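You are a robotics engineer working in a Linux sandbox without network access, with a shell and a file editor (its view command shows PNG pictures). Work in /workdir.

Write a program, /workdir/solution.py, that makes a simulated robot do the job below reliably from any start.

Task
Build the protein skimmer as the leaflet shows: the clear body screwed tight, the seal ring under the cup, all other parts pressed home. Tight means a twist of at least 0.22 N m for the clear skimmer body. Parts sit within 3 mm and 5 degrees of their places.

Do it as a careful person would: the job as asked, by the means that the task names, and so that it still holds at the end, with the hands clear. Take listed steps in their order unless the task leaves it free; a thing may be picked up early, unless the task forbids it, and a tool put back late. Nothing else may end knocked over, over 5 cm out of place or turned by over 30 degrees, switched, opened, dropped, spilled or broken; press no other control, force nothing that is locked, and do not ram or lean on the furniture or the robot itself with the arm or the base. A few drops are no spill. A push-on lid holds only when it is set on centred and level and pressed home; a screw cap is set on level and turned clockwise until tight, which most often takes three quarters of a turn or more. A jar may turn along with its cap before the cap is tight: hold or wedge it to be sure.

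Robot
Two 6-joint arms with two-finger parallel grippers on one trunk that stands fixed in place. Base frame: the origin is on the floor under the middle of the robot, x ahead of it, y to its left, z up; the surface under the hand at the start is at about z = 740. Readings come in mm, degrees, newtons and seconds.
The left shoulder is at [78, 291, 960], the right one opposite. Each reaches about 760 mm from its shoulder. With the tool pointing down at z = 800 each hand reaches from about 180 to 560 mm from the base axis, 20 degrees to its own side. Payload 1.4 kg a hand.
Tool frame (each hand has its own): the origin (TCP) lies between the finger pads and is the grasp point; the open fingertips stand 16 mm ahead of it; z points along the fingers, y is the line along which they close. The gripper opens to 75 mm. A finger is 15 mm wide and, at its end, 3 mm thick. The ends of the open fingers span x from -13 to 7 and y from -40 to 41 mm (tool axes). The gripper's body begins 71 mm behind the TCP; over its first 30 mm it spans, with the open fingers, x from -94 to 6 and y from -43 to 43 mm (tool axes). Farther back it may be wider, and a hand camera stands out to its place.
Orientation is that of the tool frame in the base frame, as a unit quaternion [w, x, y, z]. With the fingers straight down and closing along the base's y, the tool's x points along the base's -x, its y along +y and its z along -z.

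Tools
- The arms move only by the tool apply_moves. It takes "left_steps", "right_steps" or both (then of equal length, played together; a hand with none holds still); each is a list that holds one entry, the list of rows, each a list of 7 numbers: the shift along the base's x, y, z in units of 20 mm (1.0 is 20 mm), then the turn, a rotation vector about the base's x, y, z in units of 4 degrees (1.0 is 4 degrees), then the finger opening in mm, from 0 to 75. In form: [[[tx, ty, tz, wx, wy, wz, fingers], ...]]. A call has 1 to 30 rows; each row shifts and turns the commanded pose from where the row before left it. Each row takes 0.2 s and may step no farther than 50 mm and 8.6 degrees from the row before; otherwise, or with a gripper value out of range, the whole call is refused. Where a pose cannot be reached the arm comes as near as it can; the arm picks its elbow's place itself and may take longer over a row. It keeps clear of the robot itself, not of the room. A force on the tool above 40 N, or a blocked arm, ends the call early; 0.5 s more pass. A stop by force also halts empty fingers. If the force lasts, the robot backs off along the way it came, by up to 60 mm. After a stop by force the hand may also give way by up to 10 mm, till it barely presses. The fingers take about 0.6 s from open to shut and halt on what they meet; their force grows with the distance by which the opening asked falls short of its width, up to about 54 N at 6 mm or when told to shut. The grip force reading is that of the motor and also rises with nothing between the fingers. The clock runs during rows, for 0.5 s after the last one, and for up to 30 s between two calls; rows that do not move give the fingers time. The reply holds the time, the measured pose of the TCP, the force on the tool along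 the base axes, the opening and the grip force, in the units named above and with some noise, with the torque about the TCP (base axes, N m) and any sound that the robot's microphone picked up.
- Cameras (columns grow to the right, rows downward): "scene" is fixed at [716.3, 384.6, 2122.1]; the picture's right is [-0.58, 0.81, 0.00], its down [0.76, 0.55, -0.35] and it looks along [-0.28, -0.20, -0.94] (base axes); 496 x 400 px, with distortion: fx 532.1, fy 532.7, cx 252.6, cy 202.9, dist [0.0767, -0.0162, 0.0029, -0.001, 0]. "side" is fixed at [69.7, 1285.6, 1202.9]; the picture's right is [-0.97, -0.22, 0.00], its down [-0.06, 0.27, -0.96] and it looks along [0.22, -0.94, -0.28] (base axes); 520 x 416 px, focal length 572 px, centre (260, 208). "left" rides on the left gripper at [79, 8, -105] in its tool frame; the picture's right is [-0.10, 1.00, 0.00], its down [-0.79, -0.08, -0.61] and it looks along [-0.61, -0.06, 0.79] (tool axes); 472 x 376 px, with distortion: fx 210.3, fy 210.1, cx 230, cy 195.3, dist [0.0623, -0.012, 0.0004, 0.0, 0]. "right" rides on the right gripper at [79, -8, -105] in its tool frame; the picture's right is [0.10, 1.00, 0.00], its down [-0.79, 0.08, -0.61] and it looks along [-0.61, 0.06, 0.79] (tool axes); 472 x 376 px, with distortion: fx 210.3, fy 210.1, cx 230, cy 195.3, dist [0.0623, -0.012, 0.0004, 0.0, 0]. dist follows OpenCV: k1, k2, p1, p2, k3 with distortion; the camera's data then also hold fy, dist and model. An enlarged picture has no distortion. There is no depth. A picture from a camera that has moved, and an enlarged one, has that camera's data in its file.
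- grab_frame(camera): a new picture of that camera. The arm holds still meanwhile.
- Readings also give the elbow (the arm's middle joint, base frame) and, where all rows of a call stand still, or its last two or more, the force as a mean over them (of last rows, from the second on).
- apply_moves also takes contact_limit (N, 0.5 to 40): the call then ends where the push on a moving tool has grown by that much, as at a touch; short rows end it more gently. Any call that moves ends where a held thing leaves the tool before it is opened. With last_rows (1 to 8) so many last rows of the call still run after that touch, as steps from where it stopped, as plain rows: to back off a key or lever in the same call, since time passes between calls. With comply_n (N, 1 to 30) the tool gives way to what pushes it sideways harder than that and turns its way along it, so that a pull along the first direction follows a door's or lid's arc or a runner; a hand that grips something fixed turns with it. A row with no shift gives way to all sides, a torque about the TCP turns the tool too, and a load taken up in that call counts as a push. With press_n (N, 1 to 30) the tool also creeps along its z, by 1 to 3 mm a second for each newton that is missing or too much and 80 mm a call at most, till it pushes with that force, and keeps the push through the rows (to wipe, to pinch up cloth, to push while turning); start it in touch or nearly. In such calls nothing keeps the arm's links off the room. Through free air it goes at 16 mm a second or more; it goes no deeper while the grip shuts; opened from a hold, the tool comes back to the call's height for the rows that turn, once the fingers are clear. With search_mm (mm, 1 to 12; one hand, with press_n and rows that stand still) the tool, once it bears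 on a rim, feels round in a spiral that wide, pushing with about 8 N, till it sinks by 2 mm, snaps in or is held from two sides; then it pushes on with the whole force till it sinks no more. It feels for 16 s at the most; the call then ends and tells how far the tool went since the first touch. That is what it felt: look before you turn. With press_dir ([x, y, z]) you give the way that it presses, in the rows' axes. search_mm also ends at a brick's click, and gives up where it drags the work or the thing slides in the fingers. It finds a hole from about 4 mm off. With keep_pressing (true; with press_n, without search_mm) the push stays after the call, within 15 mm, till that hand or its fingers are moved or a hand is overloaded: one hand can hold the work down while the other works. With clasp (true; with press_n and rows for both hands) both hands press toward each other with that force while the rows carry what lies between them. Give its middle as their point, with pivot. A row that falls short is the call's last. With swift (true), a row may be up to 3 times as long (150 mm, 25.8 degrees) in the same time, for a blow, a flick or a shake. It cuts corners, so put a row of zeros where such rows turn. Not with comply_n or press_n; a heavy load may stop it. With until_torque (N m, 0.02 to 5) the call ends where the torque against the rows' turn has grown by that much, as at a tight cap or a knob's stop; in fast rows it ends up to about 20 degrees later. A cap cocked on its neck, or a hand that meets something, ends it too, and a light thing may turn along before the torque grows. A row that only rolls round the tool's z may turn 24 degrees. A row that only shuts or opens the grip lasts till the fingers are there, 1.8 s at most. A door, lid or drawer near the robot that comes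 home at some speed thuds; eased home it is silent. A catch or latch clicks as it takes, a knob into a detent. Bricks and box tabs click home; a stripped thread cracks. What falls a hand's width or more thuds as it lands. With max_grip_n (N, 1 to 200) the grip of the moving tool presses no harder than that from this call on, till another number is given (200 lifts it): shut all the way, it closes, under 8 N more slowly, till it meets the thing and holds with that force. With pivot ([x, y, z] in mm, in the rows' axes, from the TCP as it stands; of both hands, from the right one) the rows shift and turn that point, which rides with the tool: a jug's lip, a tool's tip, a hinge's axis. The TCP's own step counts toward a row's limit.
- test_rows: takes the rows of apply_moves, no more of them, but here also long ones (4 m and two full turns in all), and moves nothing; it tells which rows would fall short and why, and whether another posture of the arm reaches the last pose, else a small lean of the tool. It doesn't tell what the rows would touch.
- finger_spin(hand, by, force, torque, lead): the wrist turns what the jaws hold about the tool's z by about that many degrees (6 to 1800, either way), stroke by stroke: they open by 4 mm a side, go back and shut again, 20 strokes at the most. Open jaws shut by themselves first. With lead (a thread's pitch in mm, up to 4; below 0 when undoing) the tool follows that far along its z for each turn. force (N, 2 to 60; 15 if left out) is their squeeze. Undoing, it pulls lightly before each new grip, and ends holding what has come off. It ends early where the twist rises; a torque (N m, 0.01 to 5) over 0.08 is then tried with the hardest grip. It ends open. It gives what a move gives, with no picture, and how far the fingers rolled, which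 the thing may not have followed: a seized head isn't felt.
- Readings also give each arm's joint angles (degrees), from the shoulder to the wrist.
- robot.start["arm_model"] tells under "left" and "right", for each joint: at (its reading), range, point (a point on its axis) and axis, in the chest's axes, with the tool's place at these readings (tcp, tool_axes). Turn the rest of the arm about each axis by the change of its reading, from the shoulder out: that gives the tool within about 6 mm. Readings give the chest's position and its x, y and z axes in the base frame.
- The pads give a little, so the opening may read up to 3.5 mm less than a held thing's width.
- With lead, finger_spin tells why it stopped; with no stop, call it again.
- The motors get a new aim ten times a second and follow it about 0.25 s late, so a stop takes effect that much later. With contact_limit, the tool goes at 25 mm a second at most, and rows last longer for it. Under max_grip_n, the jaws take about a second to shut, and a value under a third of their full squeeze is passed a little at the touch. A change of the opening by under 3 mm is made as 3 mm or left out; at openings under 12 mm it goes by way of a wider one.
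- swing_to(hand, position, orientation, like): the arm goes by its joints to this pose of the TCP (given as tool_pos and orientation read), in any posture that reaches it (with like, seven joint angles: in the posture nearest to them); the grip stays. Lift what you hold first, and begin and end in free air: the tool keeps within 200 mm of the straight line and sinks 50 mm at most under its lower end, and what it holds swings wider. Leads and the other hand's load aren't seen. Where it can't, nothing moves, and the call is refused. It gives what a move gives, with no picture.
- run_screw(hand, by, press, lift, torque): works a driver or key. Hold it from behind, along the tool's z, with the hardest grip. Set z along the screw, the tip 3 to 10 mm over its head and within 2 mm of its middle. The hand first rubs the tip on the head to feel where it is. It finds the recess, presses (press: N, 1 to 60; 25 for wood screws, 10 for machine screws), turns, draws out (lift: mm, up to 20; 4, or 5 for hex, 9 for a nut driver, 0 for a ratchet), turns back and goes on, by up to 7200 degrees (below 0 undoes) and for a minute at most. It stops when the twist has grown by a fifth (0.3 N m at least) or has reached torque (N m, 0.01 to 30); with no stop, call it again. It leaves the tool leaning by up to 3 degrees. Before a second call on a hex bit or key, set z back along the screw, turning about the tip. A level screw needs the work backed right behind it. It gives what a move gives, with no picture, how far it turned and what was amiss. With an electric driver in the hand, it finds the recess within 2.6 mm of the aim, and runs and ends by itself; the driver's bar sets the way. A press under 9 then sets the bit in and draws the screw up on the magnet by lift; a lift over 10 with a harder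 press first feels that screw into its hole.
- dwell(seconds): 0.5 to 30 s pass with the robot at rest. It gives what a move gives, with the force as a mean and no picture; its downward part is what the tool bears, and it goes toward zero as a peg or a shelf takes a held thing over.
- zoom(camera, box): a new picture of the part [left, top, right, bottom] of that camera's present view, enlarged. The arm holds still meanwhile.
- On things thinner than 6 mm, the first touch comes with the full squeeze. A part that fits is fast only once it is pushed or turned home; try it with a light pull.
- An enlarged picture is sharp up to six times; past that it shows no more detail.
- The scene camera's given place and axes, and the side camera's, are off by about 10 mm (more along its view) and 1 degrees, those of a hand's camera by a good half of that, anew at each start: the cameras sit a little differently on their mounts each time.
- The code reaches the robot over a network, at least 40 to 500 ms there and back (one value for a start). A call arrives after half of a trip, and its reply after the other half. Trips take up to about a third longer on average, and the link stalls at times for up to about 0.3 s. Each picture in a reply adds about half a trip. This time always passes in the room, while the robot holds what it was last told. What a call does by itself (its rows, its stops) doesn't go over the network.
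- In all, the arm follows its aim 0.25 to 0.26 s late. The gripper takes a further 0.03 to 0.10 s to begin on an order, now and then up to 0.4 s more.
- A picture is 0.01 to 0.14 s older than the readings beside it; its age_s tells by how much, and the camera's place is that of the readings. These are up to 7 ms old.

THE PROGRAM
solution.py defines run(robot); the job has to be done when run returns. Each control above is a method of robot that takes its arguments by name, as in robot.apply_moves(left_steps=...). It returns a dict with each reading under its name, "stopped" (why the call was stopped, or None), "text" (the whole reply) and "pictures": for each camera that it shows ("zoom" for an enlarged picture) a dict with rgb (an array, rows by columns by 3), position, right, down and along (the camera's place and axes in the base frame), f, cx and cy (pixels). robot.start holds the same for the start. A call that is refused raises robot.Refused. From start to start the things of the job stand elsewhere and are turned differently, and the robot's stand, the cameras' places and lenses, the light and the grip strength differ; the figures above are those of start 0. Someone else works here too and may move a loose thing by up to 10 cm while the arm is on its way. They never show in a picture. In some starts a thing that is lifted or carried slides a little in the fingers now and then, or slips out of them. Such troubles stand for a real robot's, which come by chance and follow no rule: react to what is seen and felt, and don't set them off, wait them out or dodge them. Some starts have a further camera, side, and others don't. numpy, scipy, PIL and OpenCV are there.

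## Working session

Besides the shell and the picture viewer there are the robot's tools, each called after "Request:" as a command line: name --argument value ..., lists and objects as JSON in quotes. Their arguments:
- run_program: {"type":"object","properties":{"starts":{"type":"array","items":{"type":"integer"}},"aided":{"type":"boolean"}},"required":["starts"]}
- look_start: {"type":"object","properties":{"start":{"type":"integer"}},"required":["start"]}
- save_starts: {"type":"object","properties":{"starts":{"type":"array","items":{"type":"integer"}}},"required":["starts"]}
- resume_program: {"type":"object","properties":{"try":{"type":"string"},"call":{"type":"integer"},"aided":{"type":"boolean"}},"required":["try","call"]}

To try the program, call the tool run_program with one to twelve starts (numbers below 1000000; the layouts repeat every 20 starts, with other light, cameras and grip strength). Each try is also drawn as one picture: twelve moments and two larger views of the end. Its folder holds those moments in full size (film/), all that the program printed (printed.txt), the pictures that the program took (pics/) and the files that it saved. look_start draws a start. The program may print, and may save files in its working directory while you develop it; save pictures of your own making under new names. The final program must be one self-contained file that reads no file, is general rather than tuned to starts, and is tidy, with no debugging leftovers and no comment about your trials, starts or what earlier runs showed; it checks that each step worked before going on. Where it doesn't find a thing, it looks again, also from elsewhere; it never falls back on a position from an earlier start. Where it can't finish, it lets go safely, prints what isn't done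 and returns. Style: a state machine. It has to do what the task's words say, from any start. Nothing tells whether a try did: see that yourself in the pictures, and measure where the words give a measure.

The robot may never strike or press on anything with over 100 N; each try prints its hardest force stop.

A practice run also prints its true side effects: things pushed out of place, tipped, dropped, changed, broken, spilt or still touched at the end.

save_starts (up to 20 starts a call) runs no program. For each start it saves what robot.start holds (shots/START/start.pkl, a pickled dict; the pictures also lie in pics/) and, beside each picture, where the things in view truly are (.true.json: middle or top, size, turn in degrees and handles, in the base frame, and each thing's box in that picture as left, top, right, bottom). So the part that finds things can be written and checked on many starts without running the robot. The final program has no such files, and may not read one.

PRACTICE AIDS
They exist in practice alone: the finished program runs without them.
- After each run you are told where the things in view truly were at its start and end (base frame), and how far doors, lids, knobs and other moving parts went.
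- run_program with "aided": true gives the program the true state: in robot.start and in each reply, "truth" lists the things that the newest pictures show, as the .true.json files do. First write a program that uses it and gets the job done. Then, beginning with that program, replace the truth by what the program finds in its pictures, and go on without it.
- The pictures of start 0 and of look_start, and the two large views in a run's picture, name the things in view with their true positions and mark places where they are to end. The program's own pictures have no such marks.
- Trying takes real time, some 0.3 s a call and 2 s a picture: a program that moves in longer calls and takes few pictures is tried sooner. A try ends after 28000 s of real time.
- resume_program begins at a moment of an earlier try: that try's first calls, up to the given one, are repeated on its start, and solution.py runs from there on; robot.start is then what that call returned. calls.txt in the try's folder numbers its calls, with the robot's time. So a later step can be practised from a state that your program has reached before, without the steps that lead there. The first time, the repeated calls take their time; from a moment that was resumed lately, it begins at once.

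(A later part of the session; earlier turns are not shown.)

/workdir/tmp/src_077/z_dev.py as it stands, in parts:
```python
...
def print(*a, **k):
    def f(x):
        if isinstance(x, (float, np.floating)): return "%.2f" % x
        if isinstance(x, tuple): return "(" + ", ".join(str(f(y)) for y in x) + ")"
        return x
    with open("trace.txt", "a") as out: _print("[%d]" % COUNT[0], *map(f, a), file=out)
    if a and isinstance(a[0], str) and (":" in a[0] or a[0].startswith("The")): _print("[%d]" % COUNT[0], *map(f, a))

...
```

Request:
run_program --starts '[192,193,194,195,196,197,198,199,200,201,202,203]'

```text
start 192: the program ran to its end; ended at 968 s after 671 calls; force stops 0; side effects: none; picture: runs/077_start192/film.png
truly, at the start (base frame, mm): skimmer base middle [568.0, 85.0, 773.0], turned 119.0 degrees; black seal ring middle [404.0, -51.0, 761.0], turned -92.0 degrees; red bubble plate middle [355.0, 128.0, 750.0], turned -14.0 degrees; clear skimmer body middle [541.0, 351.0, 773.0], turned 72.0 degrees; collection cup middle [523.0, -355.0, 771.0], turned 70.0 degrees; red cup lid middle [465.0, -215.0, 753.0], turned 98.0 degrees; grey drain pipe middle [628.0, 423.0, 797.0], turned -68.0 degrees; red level knob middle [399.0, 218.0, 754.0], turned 53.0 degrees; blue air tube middle [401.0, -133.0, 800.0], turned -92.0 degrees; white air muffler middle [628.0, -197.0, 753.0], turned 80.0 degrees; skimmer parts holder middle [403.0, -81.0, 754.0], turned -92.0 degrees
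truly, at the end (base frame, mm): skimmer base middle [444.0, 119.0, 773.0], turned 63.0 degrees; black seal ring middle [445.0, 119.0, 893.0], turned -110.0 degrees; red bubble plate middle [444.0, 119.0, 798.0], turned -6.0 degrees; clear skimmer body middle [444.0, 119.0, 842.0], turned 108.0 degrees; collection cup middle [444.0, 119.0, 926.0], turned 130.0 degrees; red cup lid middle [444.0, 119.0, 964.0], turned 115.0 degrees; grey drain pipe middle [475.0, 179.0, 826.0], turned -125.0 degrees; red level knob middle [475.0, 179.0, 881.0], turned 57.0 degrees; blue air tube middle [414.0, 60.0, 840.0], turned -147.0 degrees; white air muffler middle [414.0, 60.0, 897.0], turned -52.0 degrees
reach: the lid is not where it was
The skimmer is built.

start 193: the program ran to its end; ended at 780 s after 555 calls; force stops 0; side effects: none; picture: runs/077_start193/film.png
truly, at the start (base frame, mm): skimmer base middle [509.0, 38.0, 773.0], turned -2.0 degrees; black seal ring middle [428.0, -263.0, 761.0], turned -117.0 degrees; red bubble plate middle [616.0, 345.0, 750.0], turned 143.0 degrees; clear skimmer body middle [436.0, 186.0, 773.0], turned -79.0 degrees; collection cup middle [583.0, -396.0, 771.0], turned -105.0 degrees; red cup lid middle [492.0, -462.0, 753.0], turned -177.0 degrees; grey drain pipe middle [371.0, 358.0, 797.0], turned -79.0 degrees; red level knob middle [554.0, 147.0, 754.0], turned -78.0 degrees; blue air tube middle [391.0, -336.0, 800.0], turned -117.0 degrees; white air muffler middle [532.0, -203.0, 753.0], turned -154.0 degrees; skimmer parts holder middle [414.0, -290.0, 754.0], turned -117.0 degrees
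truly, at the end (base frame, mm): skimmer base middle [329.0, 44.0, 773.0], turned 90.0 degrees; black seal ring middle [329.0, 44.0, 893.0], turned -21.0 degrees; red bubble plate middle [329.0, 44.0, 798.0], turned 83.0 degrees; clear skimmer body middle [329.0, 44.0, 842.0], turned -121.0 degrees; collection cup middle [329.0, 44.0, 926.0], turned -41.0 degrees; red cup lid middle [329.0, 44.0, 963.0], turned -113.0 degrees; grey drain pipe middle [330.0, 112.0, 826.0], turned -50.0 degrees; red level knob middle [330.0, 112.0, 881.0], turned -138.0 degrees; blue air tube middle [329.0, -22.0, 840.0], turned -135.0 degrees; white air muffler middle [329.0, -22.0, 897.0], turned -60.0 degrees; skimmer parts holder middle [414.0, -289.0, 754.0], turned -117.0 degrees
reach: the body is not where it was
The skimmer is built.

start 194: the program ran to its end; ended at 950 s after 580 calls; force stops 0; side effects: none; picture: runs/077_start194/film.png
truly, at the start (base frame, mm): skimmer base middle [379.0, -73.0, 773.0], turned 118.0 degrees; black seal ring middle [490.0, -277.0, 761.0], turned -95.0 degrees; red bubble plate middle [442.0, 105.0, 750.0], turned 33.0 degrees; clear skimmer body middle [590.0, 346.0, 773.0], turned -113.0 degrees; collection cup middle [357.0, -410.0, 771.0], turned 176.0 degrees; red cup lid middle [589.0, -237.0, 753.0], turned -87.0 degrees; grey drain pipe middle [405.0, 335.0, 797.0], turned -87.0 degrees; red level knob middle [543.0, -30.0, 754.0], turned -100.0 degrees; blue air tube middle [482.0, -359.0, 800.0], turned -95.0 degrees; white air muffler middle [440.0, -473.0, 753.0], turned -160.0 degrees; skimmer parts holder middle [487.0, -307.0, 754.0], turned -95.0 degrees
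truly, at the end (base frame, mm): skimmer base middle [379.0, -73.0, 773.0], turned 118.0 degrees; black seal ring middle [379.0, -73.0, 893.0], turned 41.0 degrees; red bubble plate middle [379.0, -73.0, 798.0], turned 17.0 degrees; clear skimmer body middle [379.0, -73.0, 842.0], turned -127.0 degrees; collection cup middle [379.0, -73.0, 926.0], turned -135.0 degrees; red cup lid middle [379.0, -73.0, 964.0], turned -53.0 degrees; grey drain pipe middle [347.0, -13.0, 826.0], turned -56.0 degrees; red level knob middle [347.0, -13.0, 881.0], turned 123.0 degrees; blue air tube middle [410.0, -131.0, 840.0], turned -117.0 degrees; white air muffler middle [410.0, -131.0, 897.0], turned -78.0 degrees
reach: the body is not where it was
The skimmer is built.

start 195: the program ran to its end; ended at 1040 s after 584 calls; force stops 0; side effects: none; picture: runs/077_start195/film.png
truly, at the start (base frame, mm): skimmer base middle [399.0, -93.0, 773.0], turned -10.0 degrees; black seal ring middle [612.0, -228.0, 761.0], turned -93.0 degrees; red bubble plate middle [401.0, 124.0, 750.0], turned -67.0 degrees; clear skimmer body middle [547.0, 51.0, 773.0], turned -154.0 degrees; collection cup middle [506.0, -299.0, 771.0], turned -114.0 degrees; red cup lid middle [372.0, -397.0, 753.0], turned -113.0 degrees; grey drain pipe middle [367.0, 348.0, 797.0], turned -54.0 degrees; red level knob middle [316.0, 68.0, 754.0], turned 9.0 degrees; blue air tube middle [609.0, -310.0, 800.0], turned -93.0 degrees; white air muffler middle [484.0, -538.0, 753.0], turned 32.0 degrees; skimmer parts holder middle [611.0, -258.0, 754.0], turned -93.0 degrees
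truly, at the end (base frame, mm): skimmer base middle [320.0, -74.0, 773.0], turned 89.0 degrees; black seal ring middle [319.0, -74.0, 893.0], turned -54.0 degrees; red bubble plate middle [320.0, -74.0, 798.0], turned -136.0 degrees; clear skimmer body middle [320.0, -74.0, 842.0], turned 91.0 degrees; collection cup middle [320.0, -74.0, 926.0], turned -76.0 degrees; red cup lid middle [320.0, -74.0, 964.0], turned -57.0 degrees; grey drain pipe middle [320.0, -6.0, 826.0], turned -37.0 degrees; red level knob middle [320.0, -6.0, 881.0], turned 65.0 degrees; blue air tube middle [319.0, -140.0, 840.0], turned -4.0 degrees; white air muffler middle [319.0, -140.0, 897.0], turned -74.0 degrees
reach: the right arm was stopped: out of reach
The skimmer is built.

start 196: the program ran to its end; ended at 987 s after 579 calls; force stops 1, the hardest at 40 N; side effects: none; picture: runs/077_start196/film.png
truly, at the start (base frame, mm): skimmer base middle [288.0, 113.0, 773.0], turned -130.0 degrees; black seal ring middle [286.0, -313.0, 761.0], turned -63.0 degrees; red bubble plate middle [256.0, 325.0, 750.0], turned 78.0 degrees; clear skimmer body middle [457.0, -71.0, 773.0], turned -156.0 degrees; collection cup middle [340.0, -624.0, 771.0], turned -34.0 degrees; red cup lid middle [427.0, -221.0, 753.0], turned -53.0 degrees; grey drain pipe middle [431.0, 245.0, 797.0], turned -104.0 degrees; red level knob middle [474.0, 330.0, 754.0], turned 133.0 degrees; blue air tube middle [324.0, -386.0, 800.0], turned -63.0 degrees; white air muffler middle [258.0, -69.0, 753.0], turned -57.0 degrees; skimmer parts holder middle [300.0, -340.0, 754.0], turned -63.0 degrees; leaflet middle [696.0, -196.0, 873.0], turned -97.0 degrees
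truly, at the end (base frame, mm): skimmer base middle [270.0, 100.0, 773.0], turned 89.0 degrees; black seal ring middle [270.0, 100.0, 893.0], turned -154.0 degrees; red bubble plate middle [270.0, 100.0, 798.0], turned -31.0 degrees; clear skimmer body middle [270.0, 100.0, 842.0], turned 164.0 degrees; collection cup middle [270.0, 100.0, 926.0], turned 73.0 degrees; red cup lid middle [270.0, 100.0, 964.0], turned -8.0 degrees; grey drain pipe middle [271.0, 168.0, 826.0], turned -25.0 degrees; red level knob middle [271.0, 168.0, 881.0], turned 162.0 degrees; blue air tube middle [269.0, 34.0, 840.0], turned -79.0 degrees; white air muffler middle [269.0, 34.0, 897.0], turned -40.0 degrees; skimmer parts holder middle [302.0, -344.0, 754.0], turned -65.0 degrees
grasp: the right arm was stopped: stopped in row 1 (right hand): the force on the tool passed its limit at 40 N (the readings are from after the stop); the commanded pose is now the measured one
The skimmer is built.

start 197: the program ran to its end; ended at 1039 s after 652 calls; force stops 0; side effects: none; picture: runs/077_start197/film.png
truly, at the start (base frame, mm): skimmer base middle [418.0, 65.0, 773.0], turned 103.0 degrees; black seal ring middle [576.0, -203.0, 761.0], turned -119.0 degrees; red bubble plate middle [467.0, 236.0, 750.0], turned 84.0 degrees; clear skimmer body middle [301.0, 326.0, 773.0], turned -163.0 degrees; collection cup middle [383.0, -429.0, 771.0], turned -46.0 degrees; red cup lid middle [280.0, -150.0, 753.0], turned 148.0 degrees; grey drain pipe middle [467.0, 390.0, 797.0], turned -65.0 degrees; red level knob middle [259.0, 91.0, 754.0], turned 97.0 degrees; blue air tube middle [537.0, -275.0, 800.0], turned -119.0 degrees; white air muffler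 middle [374.0, -338.0, 753.0], turned -29.0 degrees; leaflet middle [739.0, 117.0, 873.0], turned -111.0 degrees
truly, at the end (base frame, mm): skimmer base middle [371.0, 52.0, 773.0], turned 74.0 degrees; black seal ring middle [371.0, 53.0, 893.0], turned -38.0 degrees; red bubble plate middle [371.0, 52.0, 798.0], turned 59.0 degrees; clear skimmer body middle [371.0, 52.0, 842.0], turned -126.0 degrees; collection cup middle [371.0, 52.0, 926.0], turned 18.0 degrees; red cup lid middle [371.0, 52.0, 964.0], turned 174.0 degrees; grey drain pipe middle [389.0, 118.0, 826.0], turned -109.0 degrees; red level knob middle [389.0, 118.0, 881.0], turned -152.0 degrees; blue air tube middle [353.0, -11.0, 840.0], turned 93.0 degrees; white air muffler middle [353.0, -11.0, 897.0], turned -169.0 degrees
The skimmer is built.

start 198: the program ran to its end; ended at 1075 s after 658 calls; force stops 0; side effects: none; picture: runs/077_start198/film.png
truly, at the start (base frame, mm): skimmer base middle [508.0, 0.0, 773.0], turned 106.0 degrees; black seal ring middle [564.0, -210.0, 761.0], turned -111.0 degrees; red bubble plate middle [360.0, 47.0, 750.0], turned 64.0 degrees; clear skimmer body middle [430.0, 285.0, 773.0], turned 142.0 degrees; collection cup middle [476.0, -379.0, 771.0], turned 21.0 degrees; red cup lid middle [370.0, -65.0, 753.0], turned -63.0 degrees; grey drain pipe middle [522.0, 216.0, 797.0], turned -91.0 degrees; red level knob middle [642.0, 338.0, 754.0], turned -123.0 degrees; blue air tube middle [534.0, -286.0, 800.0], turned -111.0 degrees; white air muffler middle [398.0, -224.0, 753.0], turned -2.0 degrees; skimmer parts holder middle [553.0, -238.0, 754.0], turned -111.0 degrees
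truly, at the end (base frame, mm): skimmer base middle [463.0, -101.0, 773.0], turned 76.0 degrees; black seal ring middle [463.0, -100.0, 893.0], turned -74.0 degrees; red bubble plate middle [463.0, -101.0, 798.0], turned 46.0 degrees; clear skimmer body middle [463.0, -101.0, 842.0], turned 95.0 degrees; collection cup middle [463.0, -101.0, 926.0], turned 63.0 degrees; red cup lid middle [463.0, -101.0, 964.0], turned -97.0 degrees; grey drain pipe middle [479.0, -35.0, 826.0], turned 92.0 degrees; red level knob middle [479.0, -35.0, 881.0], turned 155.0 degrees; blue air tube middle [446.0, -165.0, 840.0], turned 116.0 degrees; white air muffler middle [446.0, -165.0, 897.0], turned -93.0 degrees
The skimmer is built.

start 199: the program ran to its end; ended at 1104 s after 665 calls; force stops 0; side effects: none; picture: runs/077_start199/film.png
truly, at the start (base frame, mm): skimmer base middle [525.0, 129.0, 773.0], turned 158.0 degrees; black seal ring middle [629.0, -81.0, 761.0], turned -115.0 degrees; red bubble plate middle [381.0, 397.0, 750.0], turned 115.0 degrees; clear skimmer body middle [669.0, 542.0, 773.0], turned 58.0 degrees; collection cup middle [426.0, -318.0, 771.0], turned -98.0 degrees; red cup lid middle [361.0, 186.0, 753.0], turned 16.0 degrees; grey drain pipe middle [484.0, 346.0, 797.0], turned -91.0 degrees; red level knob middle [708.0, 290.0, 754.0], turned -37.0 degrees; blue air tube middle [595.0, -156.0, 800.0], turned -115.0 degrees; white air muffler middle [379.0, -210.0, 753.0], turned -42.0 degrees
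truly, at the end (base frame, mm): skimmer base middle [358.0, -44.0, 773.0], turned 78.0 degrees; black seal ring middle [358.0, -43.0, 893.0], turned -50.0 degrees; red bubble plate middle [358.0, -44.0, 798.0], turned 29.0 degrees; clear skimmer body middle [358.0, -44.0, 842.0], turned 15.0 degrees; collection cup middle [358.0, -44.0, 926.0], turned -57.0 degrees; red cup lid middle [358.0, -44.0, 963.0], turned -18.0 degrees; grey drain pipe middle [371.0, 22.0, 826.0], turned -135.0 degrees; red level knob middle [371.0, 22.0, 881.0], turned -92.0 degrees; blue air tube middle [344.0, -109.0, 840.0], turned -60.0 degrees; white air muffler middle [344.0, -109.0, 897.0], turned -45.0 degrees
grasp: the muffler has slipped out of the fingers
The skimmer is built.

start 200: the program ran to its end; ended at 785 s after 566 calls; force stops 0; side effects: none; picture: runs/077_start200/film.png
truly, at the start (base frame, mm): skimmer base middle [318.0, 15.0, 773.0], turned 107.0 degrees; black seal ring middle [300.0, -207.0, 761.0], turned -100.0 degrees; red bubble plate middle [460.0, 475.0, 750.0], turned 32.0 degrees; clear skimmer body middle [448.0, 303.0, 773.0], turned 153.0 degrees; collection cup middle [495.0, -257.0, 771.0], turned 131.0 degrees; red cup lid middle [540.0, -17.0, 753.0], turned 115.0 degrees; grey drain pipe middle [319.0, 405.0, 797.0], turned -96.0 degrees; red level knob middle [460.0, 125.0, 754.0], turned -117.0 degrees; blue air tube middle [285.0, -287.0, 800.0], turned -100.0 degrees; white air muffler middle [449.0, -391.0, 753.0], turned 36.0 degrees; skimmer parts holder middle [295.0, -236.0, 754.0], turned -100.0 degrees
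truly, at the end (base frame, mm): skimmer base middle [318.0, 15.0, 773.0], turned 107.0 degrees; black seal ring middle [318.0, 15.0, 893.0], turned 65.0 degrees; red bubble plate middle [318.0, 15.0, 798.0], turned -33.0 degrees; clear skimmer body middle [318.0, 15.0, 842.0], turned 34.0 degrees; collection cup middle [318.0, 15.0, 926.0], turned 180.0 degrees; red cup lid middle [318.0, 15.0, 964.0], turned 132.0 degrees; grey drain pipe middle [297.0, 80.0, 826.0], turned -62.0 degrees; red level knob middle [297.0, 80.0, 881.0], turned -127.0 degrees; blue air tube middle [337.0, -48.0, 840.0], turned -148.0 degrees; white air muffler middle [337.0, -48.0, 897.0], turned -69.0 degrees; skimmer parts holder middle [295.0, -236.0, 754.0], turned -100.0 degrees
reach: the knob is not where it was
The skimmer is built.

start 201: the program ran to its end; ended at 861 s after 599 calls; force stops 0; side effects: none; picture: runs/077_start201/film.png
truly, at the start (base frame, mm): skimmer base middle [383.0, -9.0, 773.0], turned -7.0 degrees; black seal ring middle [417.0, -209.0, 761.0], turned -72.0 degrees; red bubble plate middle [576.0, 88.0, 750.0], turned -79.0 degrees; clear skimmer body middle [412.0, 182.0, 773.0], turned -146.0 degrees; collection cup middle [380.0, -505.0, 771.0], turned 154.0 degrees; red cup lid middle [327.0, -407.0, 753.0], turned 31.0 degrees; grey drain pipe middle [575.0, 273.0, 797.0], turned -126.0 degrees; red level knob middle [567.0, -20.0, 754.0], turned 66.0 degrees; blue air tube middle [443.0, -287.0, 800.0], turned -72.0 degrees; white air muffler middle [304.0, -115.0, 753.0], turned 115.0 degrees; skimmer parts holder middle [427.0, -237.0, 754.0], turned -72.0 degrees
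truly, at the end (base frame, mm): skimmer base middle [383.0, -7.0, 773.0], turned -8.0 degrees; black seal ring middle [382.0, -7.0, 893.0], turned -43.0 degrees; red bubble plate middle [383.0, -7.0, 798.0], turned -108.0 degrees; clear skimmer body middle [383.0, -7.0, 842.0], turned 90.0 degrees; collection cup middle [383.0, -7.0, 926.0], turned -134.0 degrees; red cup lid middle [383.0, -7.0, 964.0], turned 116.0 degrees; grey drain pipe middle [450.0, -17.0, 826.0], turned 66.0 degrees; red level knob middle [450.0, -17.0, 881.0], turned 89.0 degrees; blue air tube middle [317.0, 2.0, 840.0], turned 61.0 degrees; white air muffler middle [317.0, 2.0, 897.0], turned -75.0 degrees
The skimmer is built.

start 202: the program ran to its end; ended at 1276 s after 668 calls; force stops 0; side effects: none; picture: runs/077_start202/film.png
truly, at the start (base frame, mm): skimmer base middle [290.0, 31.0, 773.0], turned -152.0 degrees; black seal ring middle [514.0, -179.0, 761.0], turned -87.0 degrees; red bubble plate middle [342.0, 233.0, 750.0], turned -143.0 degrees; clear skimmer body middle [508.0, 69.0, 773.0], turned -10.0 degrees; collection cup middle [313.0, -276.0, 771.0], turned -97.0 degrees; red cup lid middle [225.0, -289.0, 753.0], turned 105.0 degrees; grey drain pipe middle [272.0, 351.0, 797.0], turned -106.0 degrees; red level knob middle [382.0, 373.0, 754.0], turned -29.0 degrees; blue air tube middle [518.0, -261.0, 800.0], turned -87.0 degrees; white air muffler middle [198.0, -102.0, 753.0], turned -32.0 degrees; skimmer parts holder middle [516.0, -209.0, 754.0], turned -87.0 degrees
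truly, at the end (base frame, mm): skimmer base middle [290.0, 31.0, 773.0], turned -152.0 degrees; black seal ring middle [290.0, 31.0, 893.0], turned 31.0 degrees; red bubble plate middle [290.0, 31.0, 798.0], turned -175.0 degrees; clear skimmer body middle [290.0, 31.0, 842.0], turned 159.0 degrees; collection cup middle [290.0, 31.0, 926.0], turned -53.0 degrees; red cup lid middle [290.0, 31.0, 964.0], turned 73.0 degrees; grey drain pipe middle [230.0, 0.0, 826.0], turned 147.0 degrees; red level knob middle [230.0, 0.0, 881.0], turned -140.0 degrees; blue air tube middle [349.0, 62.0, 840.0], turned 163.0 degrees; white air muffler middle [349.0, 62.0, 897.0], turned -131.0 degrees
feel: the pipe does not go in
The skimmer is built.

start 203: the program ran to its end; ended at 1038 s after 583 calls; force stops 0; side effects: none; picture: runs/077_start203/film.png
truly, at the start (base frame, mm): skimmer base middle [469.0, 130.0, 773.0], turned 9.0 degrees; black seal ring middle [522.0, -171.0, 761.0], turned -92.0 degrees; red bubble plate middle [341.0, -28.0, 750.0], turned 76.0 degrees; clear skimmer body middle [649.0, 331.0, 773.0], turned 117.0 degrees; collection cup middle [463.0, -349.0, 771.0], turned 64.0 degrees; red cup lid middle [526.0, -67.0, 753.0], turned 72.0 degrees; grey drain pipe middle [364.0, 395.0, 797.0], turned -121.0 degrees; red level knob middle [443.0, -45.0, 754.0], turned 122.0 degrees; blue air tube middle [520.0, -253.0, 800.0], turned -92.0 degrees; white air muffler middle [568.0, -374.0, 753.0], turned 130.0 degrees; skimmer parts holder middle [522.0, -201.0, 754.0], turned -92.0 degrees
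truly, at the end (base frame, mm): skimmer base middle [330.0, 118.0, 773.0], turned 90.0 degrees; black seal ring middle [331.0, 118.0, 893.0], turned -3.0 degrees; red bubble plate middle [330.0, 118.0, 798.0], turned 82.0 degrees; clear skimmer body middle [330.0, 118.0, 842.0], turned -90.0 degrees; collection cup middle [330.0, 118.0, 926.0], turned 121.0 degrees; red cup lid middle [330.0, 118.0, 964.0], turned 82.0 degrees; grey drain pipe middle [330.0, 186.0, 826.0], turned -100.0 degrees; red level knob middle [330.0, 186.0, 881.0], turned 97.0 degrees; blue air tube middle [331.0, 52.0, 840.0], turned -70.0 degrees; white air muffler middle [331.0, 52.0, 897.0], turned -53.0 degrees
The skimmer is built.
```

```bash
cd /workdir && cmp solution.py tmp/final_077.py && cmp solution.py runs/077_start203/solution.py && echo "solution.py = the build that ran"; ls runs | tail -3; for d in runs/077_*; do echo "$d: $(tr '\n' '|' < $d/printed.txt | cut -c1-150)"; done; ls runs/077_start196/film; python3 - <<'P'
import glob,os
for run in ('077_start196','077_start199','077_start202','077_start195'):
    calls=[l.split() for l in open(f'runs/{run}/calls.txt')]
    pc=[int(c[0]) for c in calls if c[3] in('zoom','grab_frame')]
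    pics=sorted(int(os.path.basename(f).split('_')[0]) for f in glob.glob(f'runs/{run}/pics/*.png')); pics=[p for p in pics if p]
    sw=[int(c[0]) for c in calls if c[3]=='swing_to' and int(c[0])>6]
    print(run,len(pc),len(pics),[(s,[p for p,c in zip(pics,pc) if s-8<c<s+12]) for s in sw])
P
```

```text
solution.py = the build that ran
077_start201
077_start202
077_start203
runs/077_start192: reach: the lid is not where it was|The skimmer is built.|
runs/077_start193: reach: the body is not where it was|The skimmer is built.|
runs/077_start194: reach: the body is not where it was|The skimmer is built.|
runs/077_start195: reach: the right arm was stopped: out of reach|The skimmer is built.|
runs/077_start196: grasp: the right arm was stopped: stopped in row 1 (right hand): the force on the tool passed its limit at 40 N (the readings are from after the stop)
runs/077_start197: The skimmer is built.|
runs/077_start198: The skimmer is built.|
runs/077_start199: grasp: the muffler has slipped out of the fingers|The skimmer is built.|
runs/077_start200: reach: the knob is not where it was|The skimmer is built.|
runs/077_start201: The skimmer is built.|
runs/077_start202: feel: the pipe does not go in|The skimmer is built.|
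runs/077_start203: The skimmer is built.|
00_0s.png
01_38s.png
02_69s.png
03_116s.png
04_171s.png
05_227s.png
06_320s.png
07_400s.png
08_549s.png
09_761s.png
10_847s.png
11_987s.png
077_start196 241 241 [(278, [310, 313, 320, 321, 322, 323, 324, 325, 326, 327])]
077_start199 274 274 [(611, [660, 662, 669, 670, 671, 672, 673, 674, 675, 676])]
077_start202 283 283 [(479, [525, 526, 542, 543]), (484, [542, 543, 544, 545, 546, 547])]
077_start195 234 234 [(431, [473, 474, 475, 476, 483, 484, 485, 486, 487, 488, 490, 491])]
```

View /workdir/runs/077_start196/film.png

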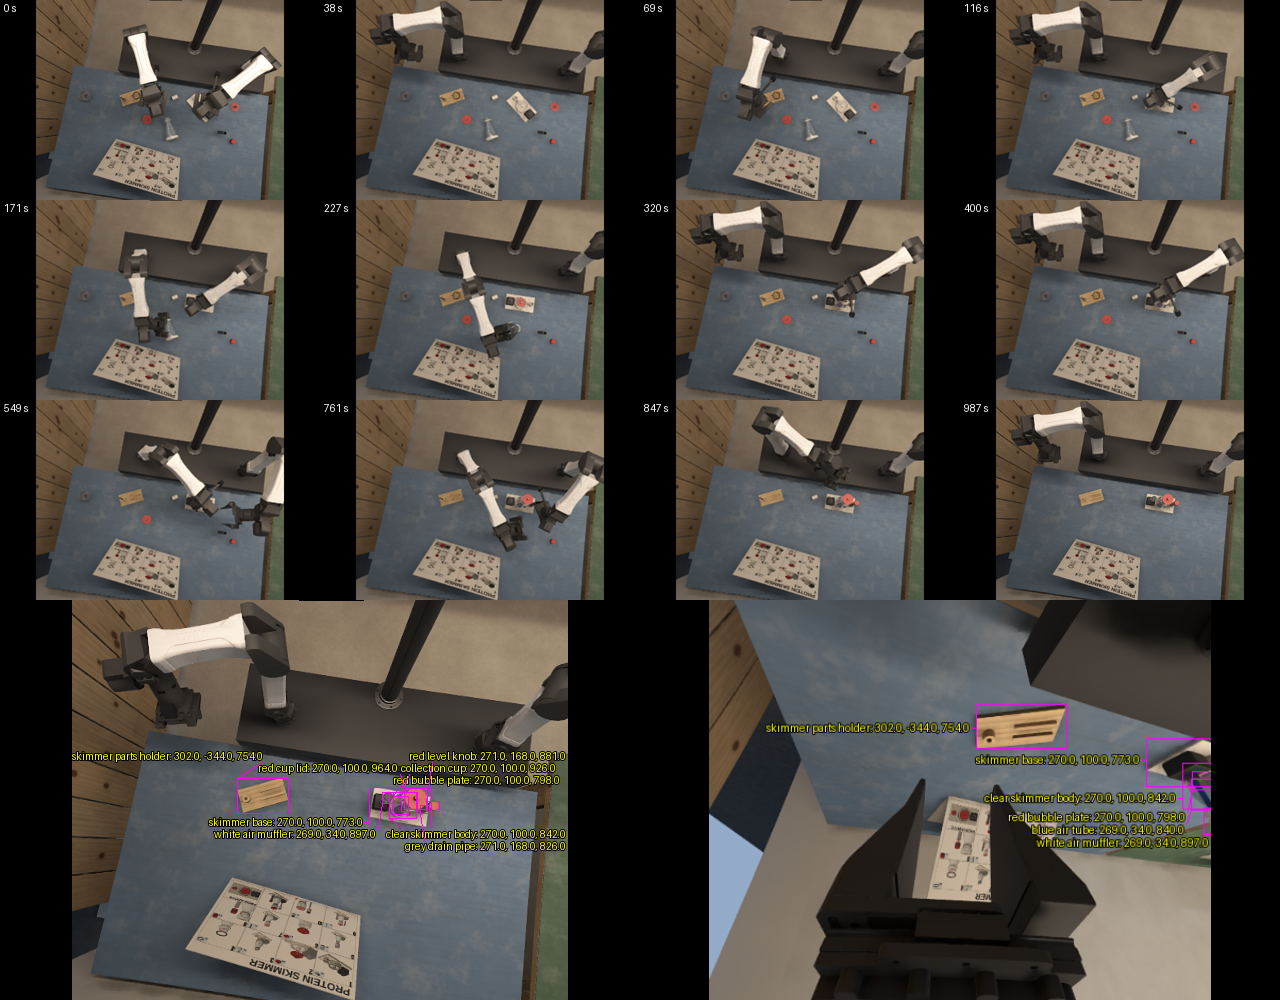

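```bash
cd /workdir && python3 - <<'P'
import glob,cv2,numpy as np,os
rows=[]
for run,ps in (('077_start196',(310,313,322,327)),('077_start199',(660,662,672,676)),('077_start202',(525,526,542,543))):
    ims=[]
    for p in ps:
        im=cv2.resize(cv2.imread(glob.glob(f'runs/{run}/pics/{p:03d}_*.png')[0]),(380,300))
        cv2.putText(im,f'{run[-3:]}:{p}',(4,16),0,.6,(0,255,255),2); ims.append(im)
    rows.append(np.hstack(ims))
cv2.imwrite('tmp/incidents.png',np.vstack(rows))
ends=[]
for d in sorted(glob.glob('runs/077_*')):
    f=sorted(glob.glob(d+'/pics/*_zoom.png'),key=lambda f:int(os.path.basename(f).split('_')[0]))[-3]
    im=cv2.resize(cv2.imread(f),(380,300)); cv2.putText(im,d[-3:],(4,16),0,.6,(0,255,255),2); ends.append(im)
cv2.imwrite('tmp/ends.png',np.vstack([np.hstack(ends[i:i+4]) for i in (0,4,8)]))
P
```

```text
(no output)
```

View /workdir/tmp/incidents.png

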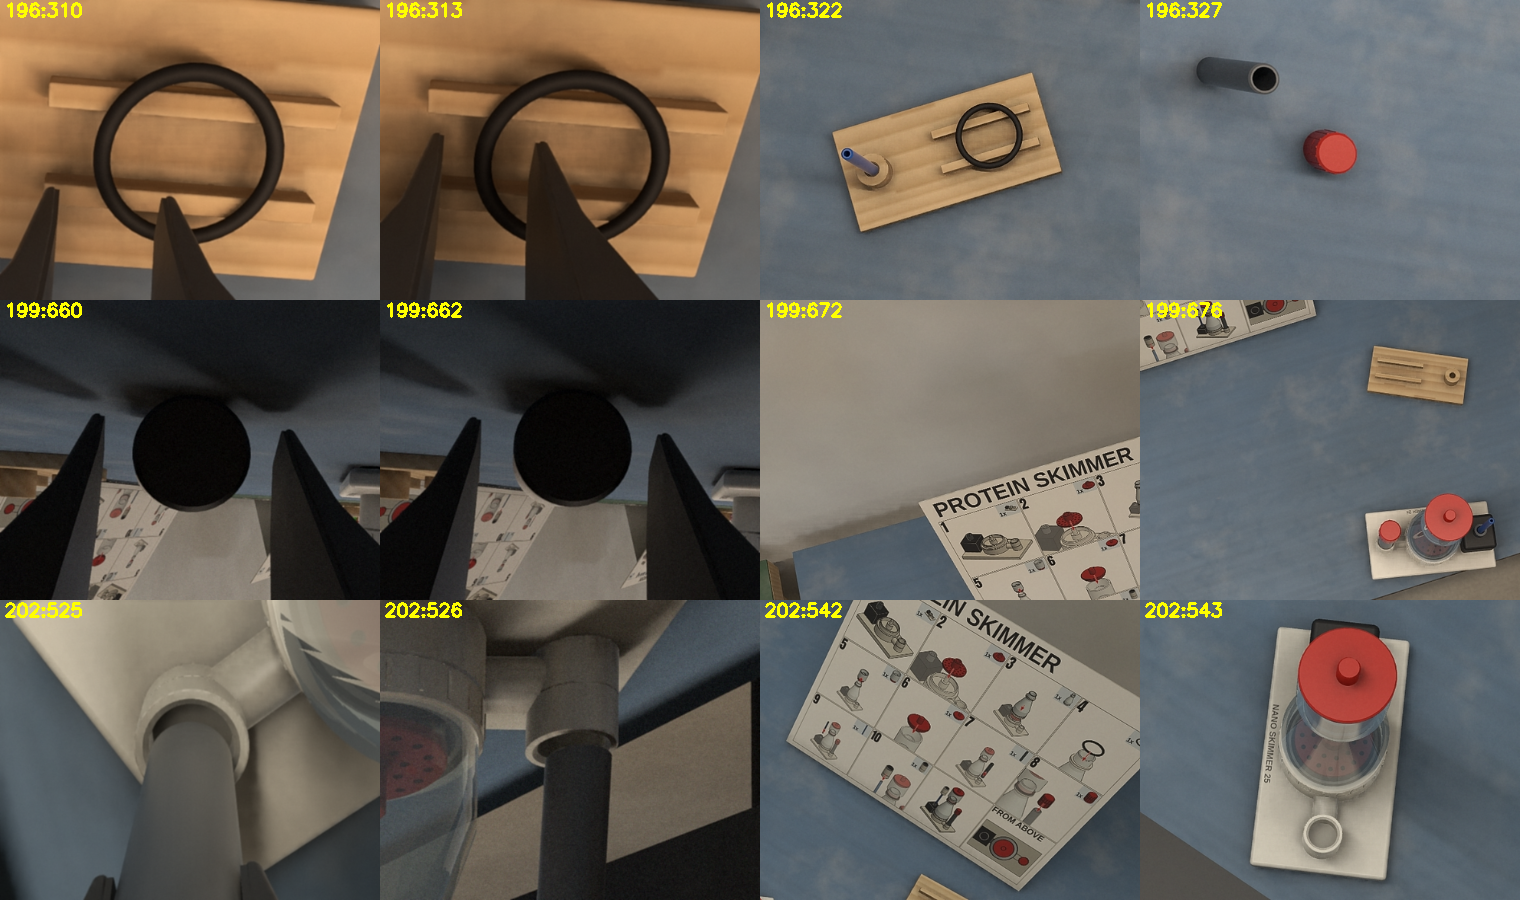

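View /workdir/tmp/ends.png

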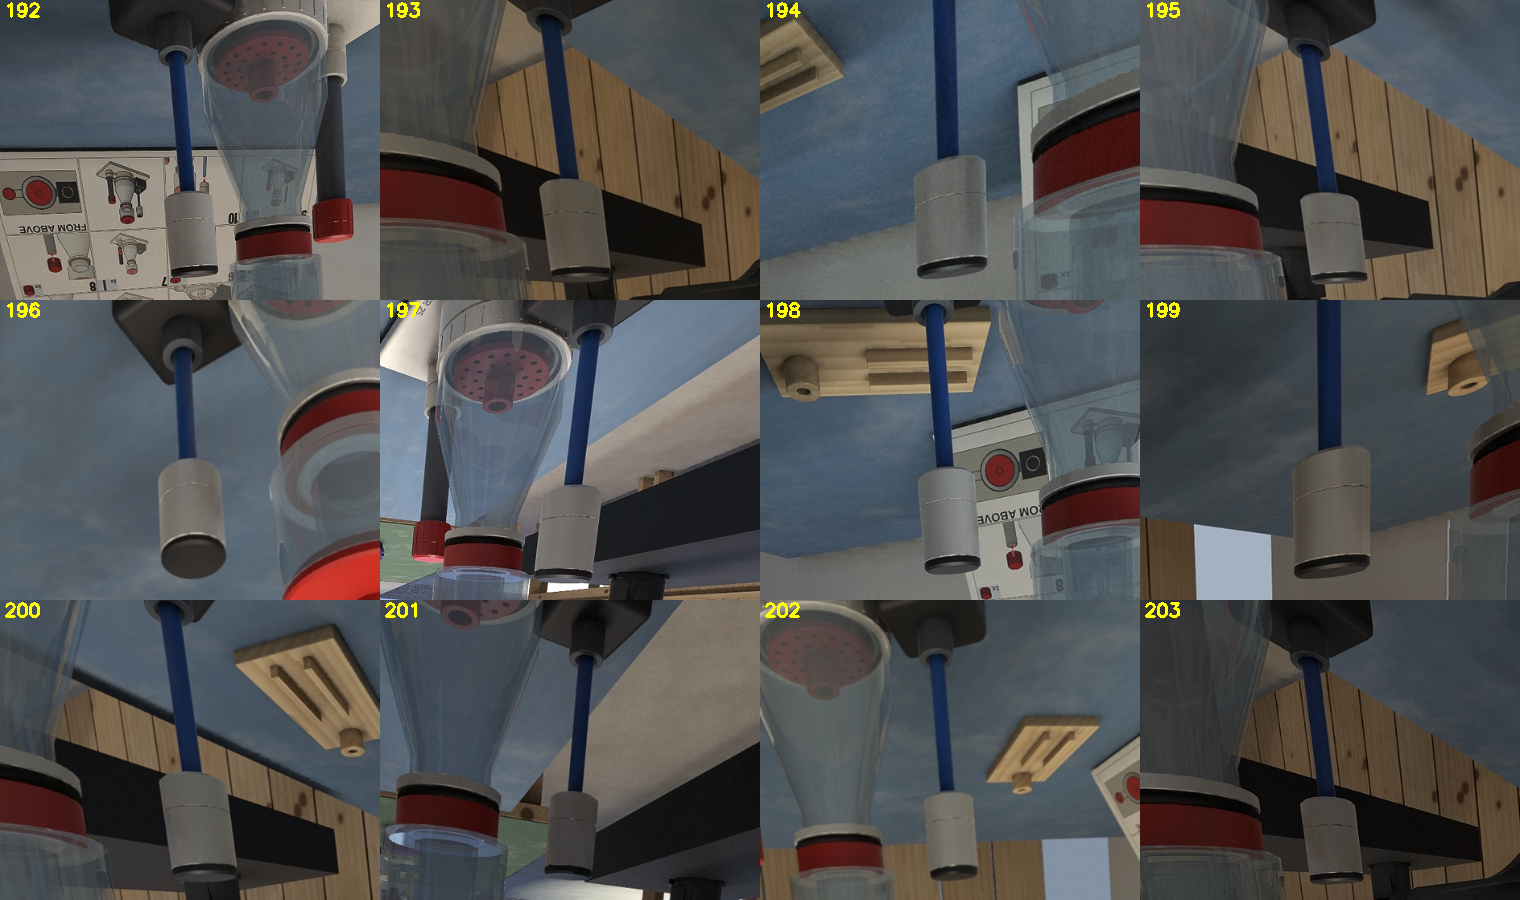

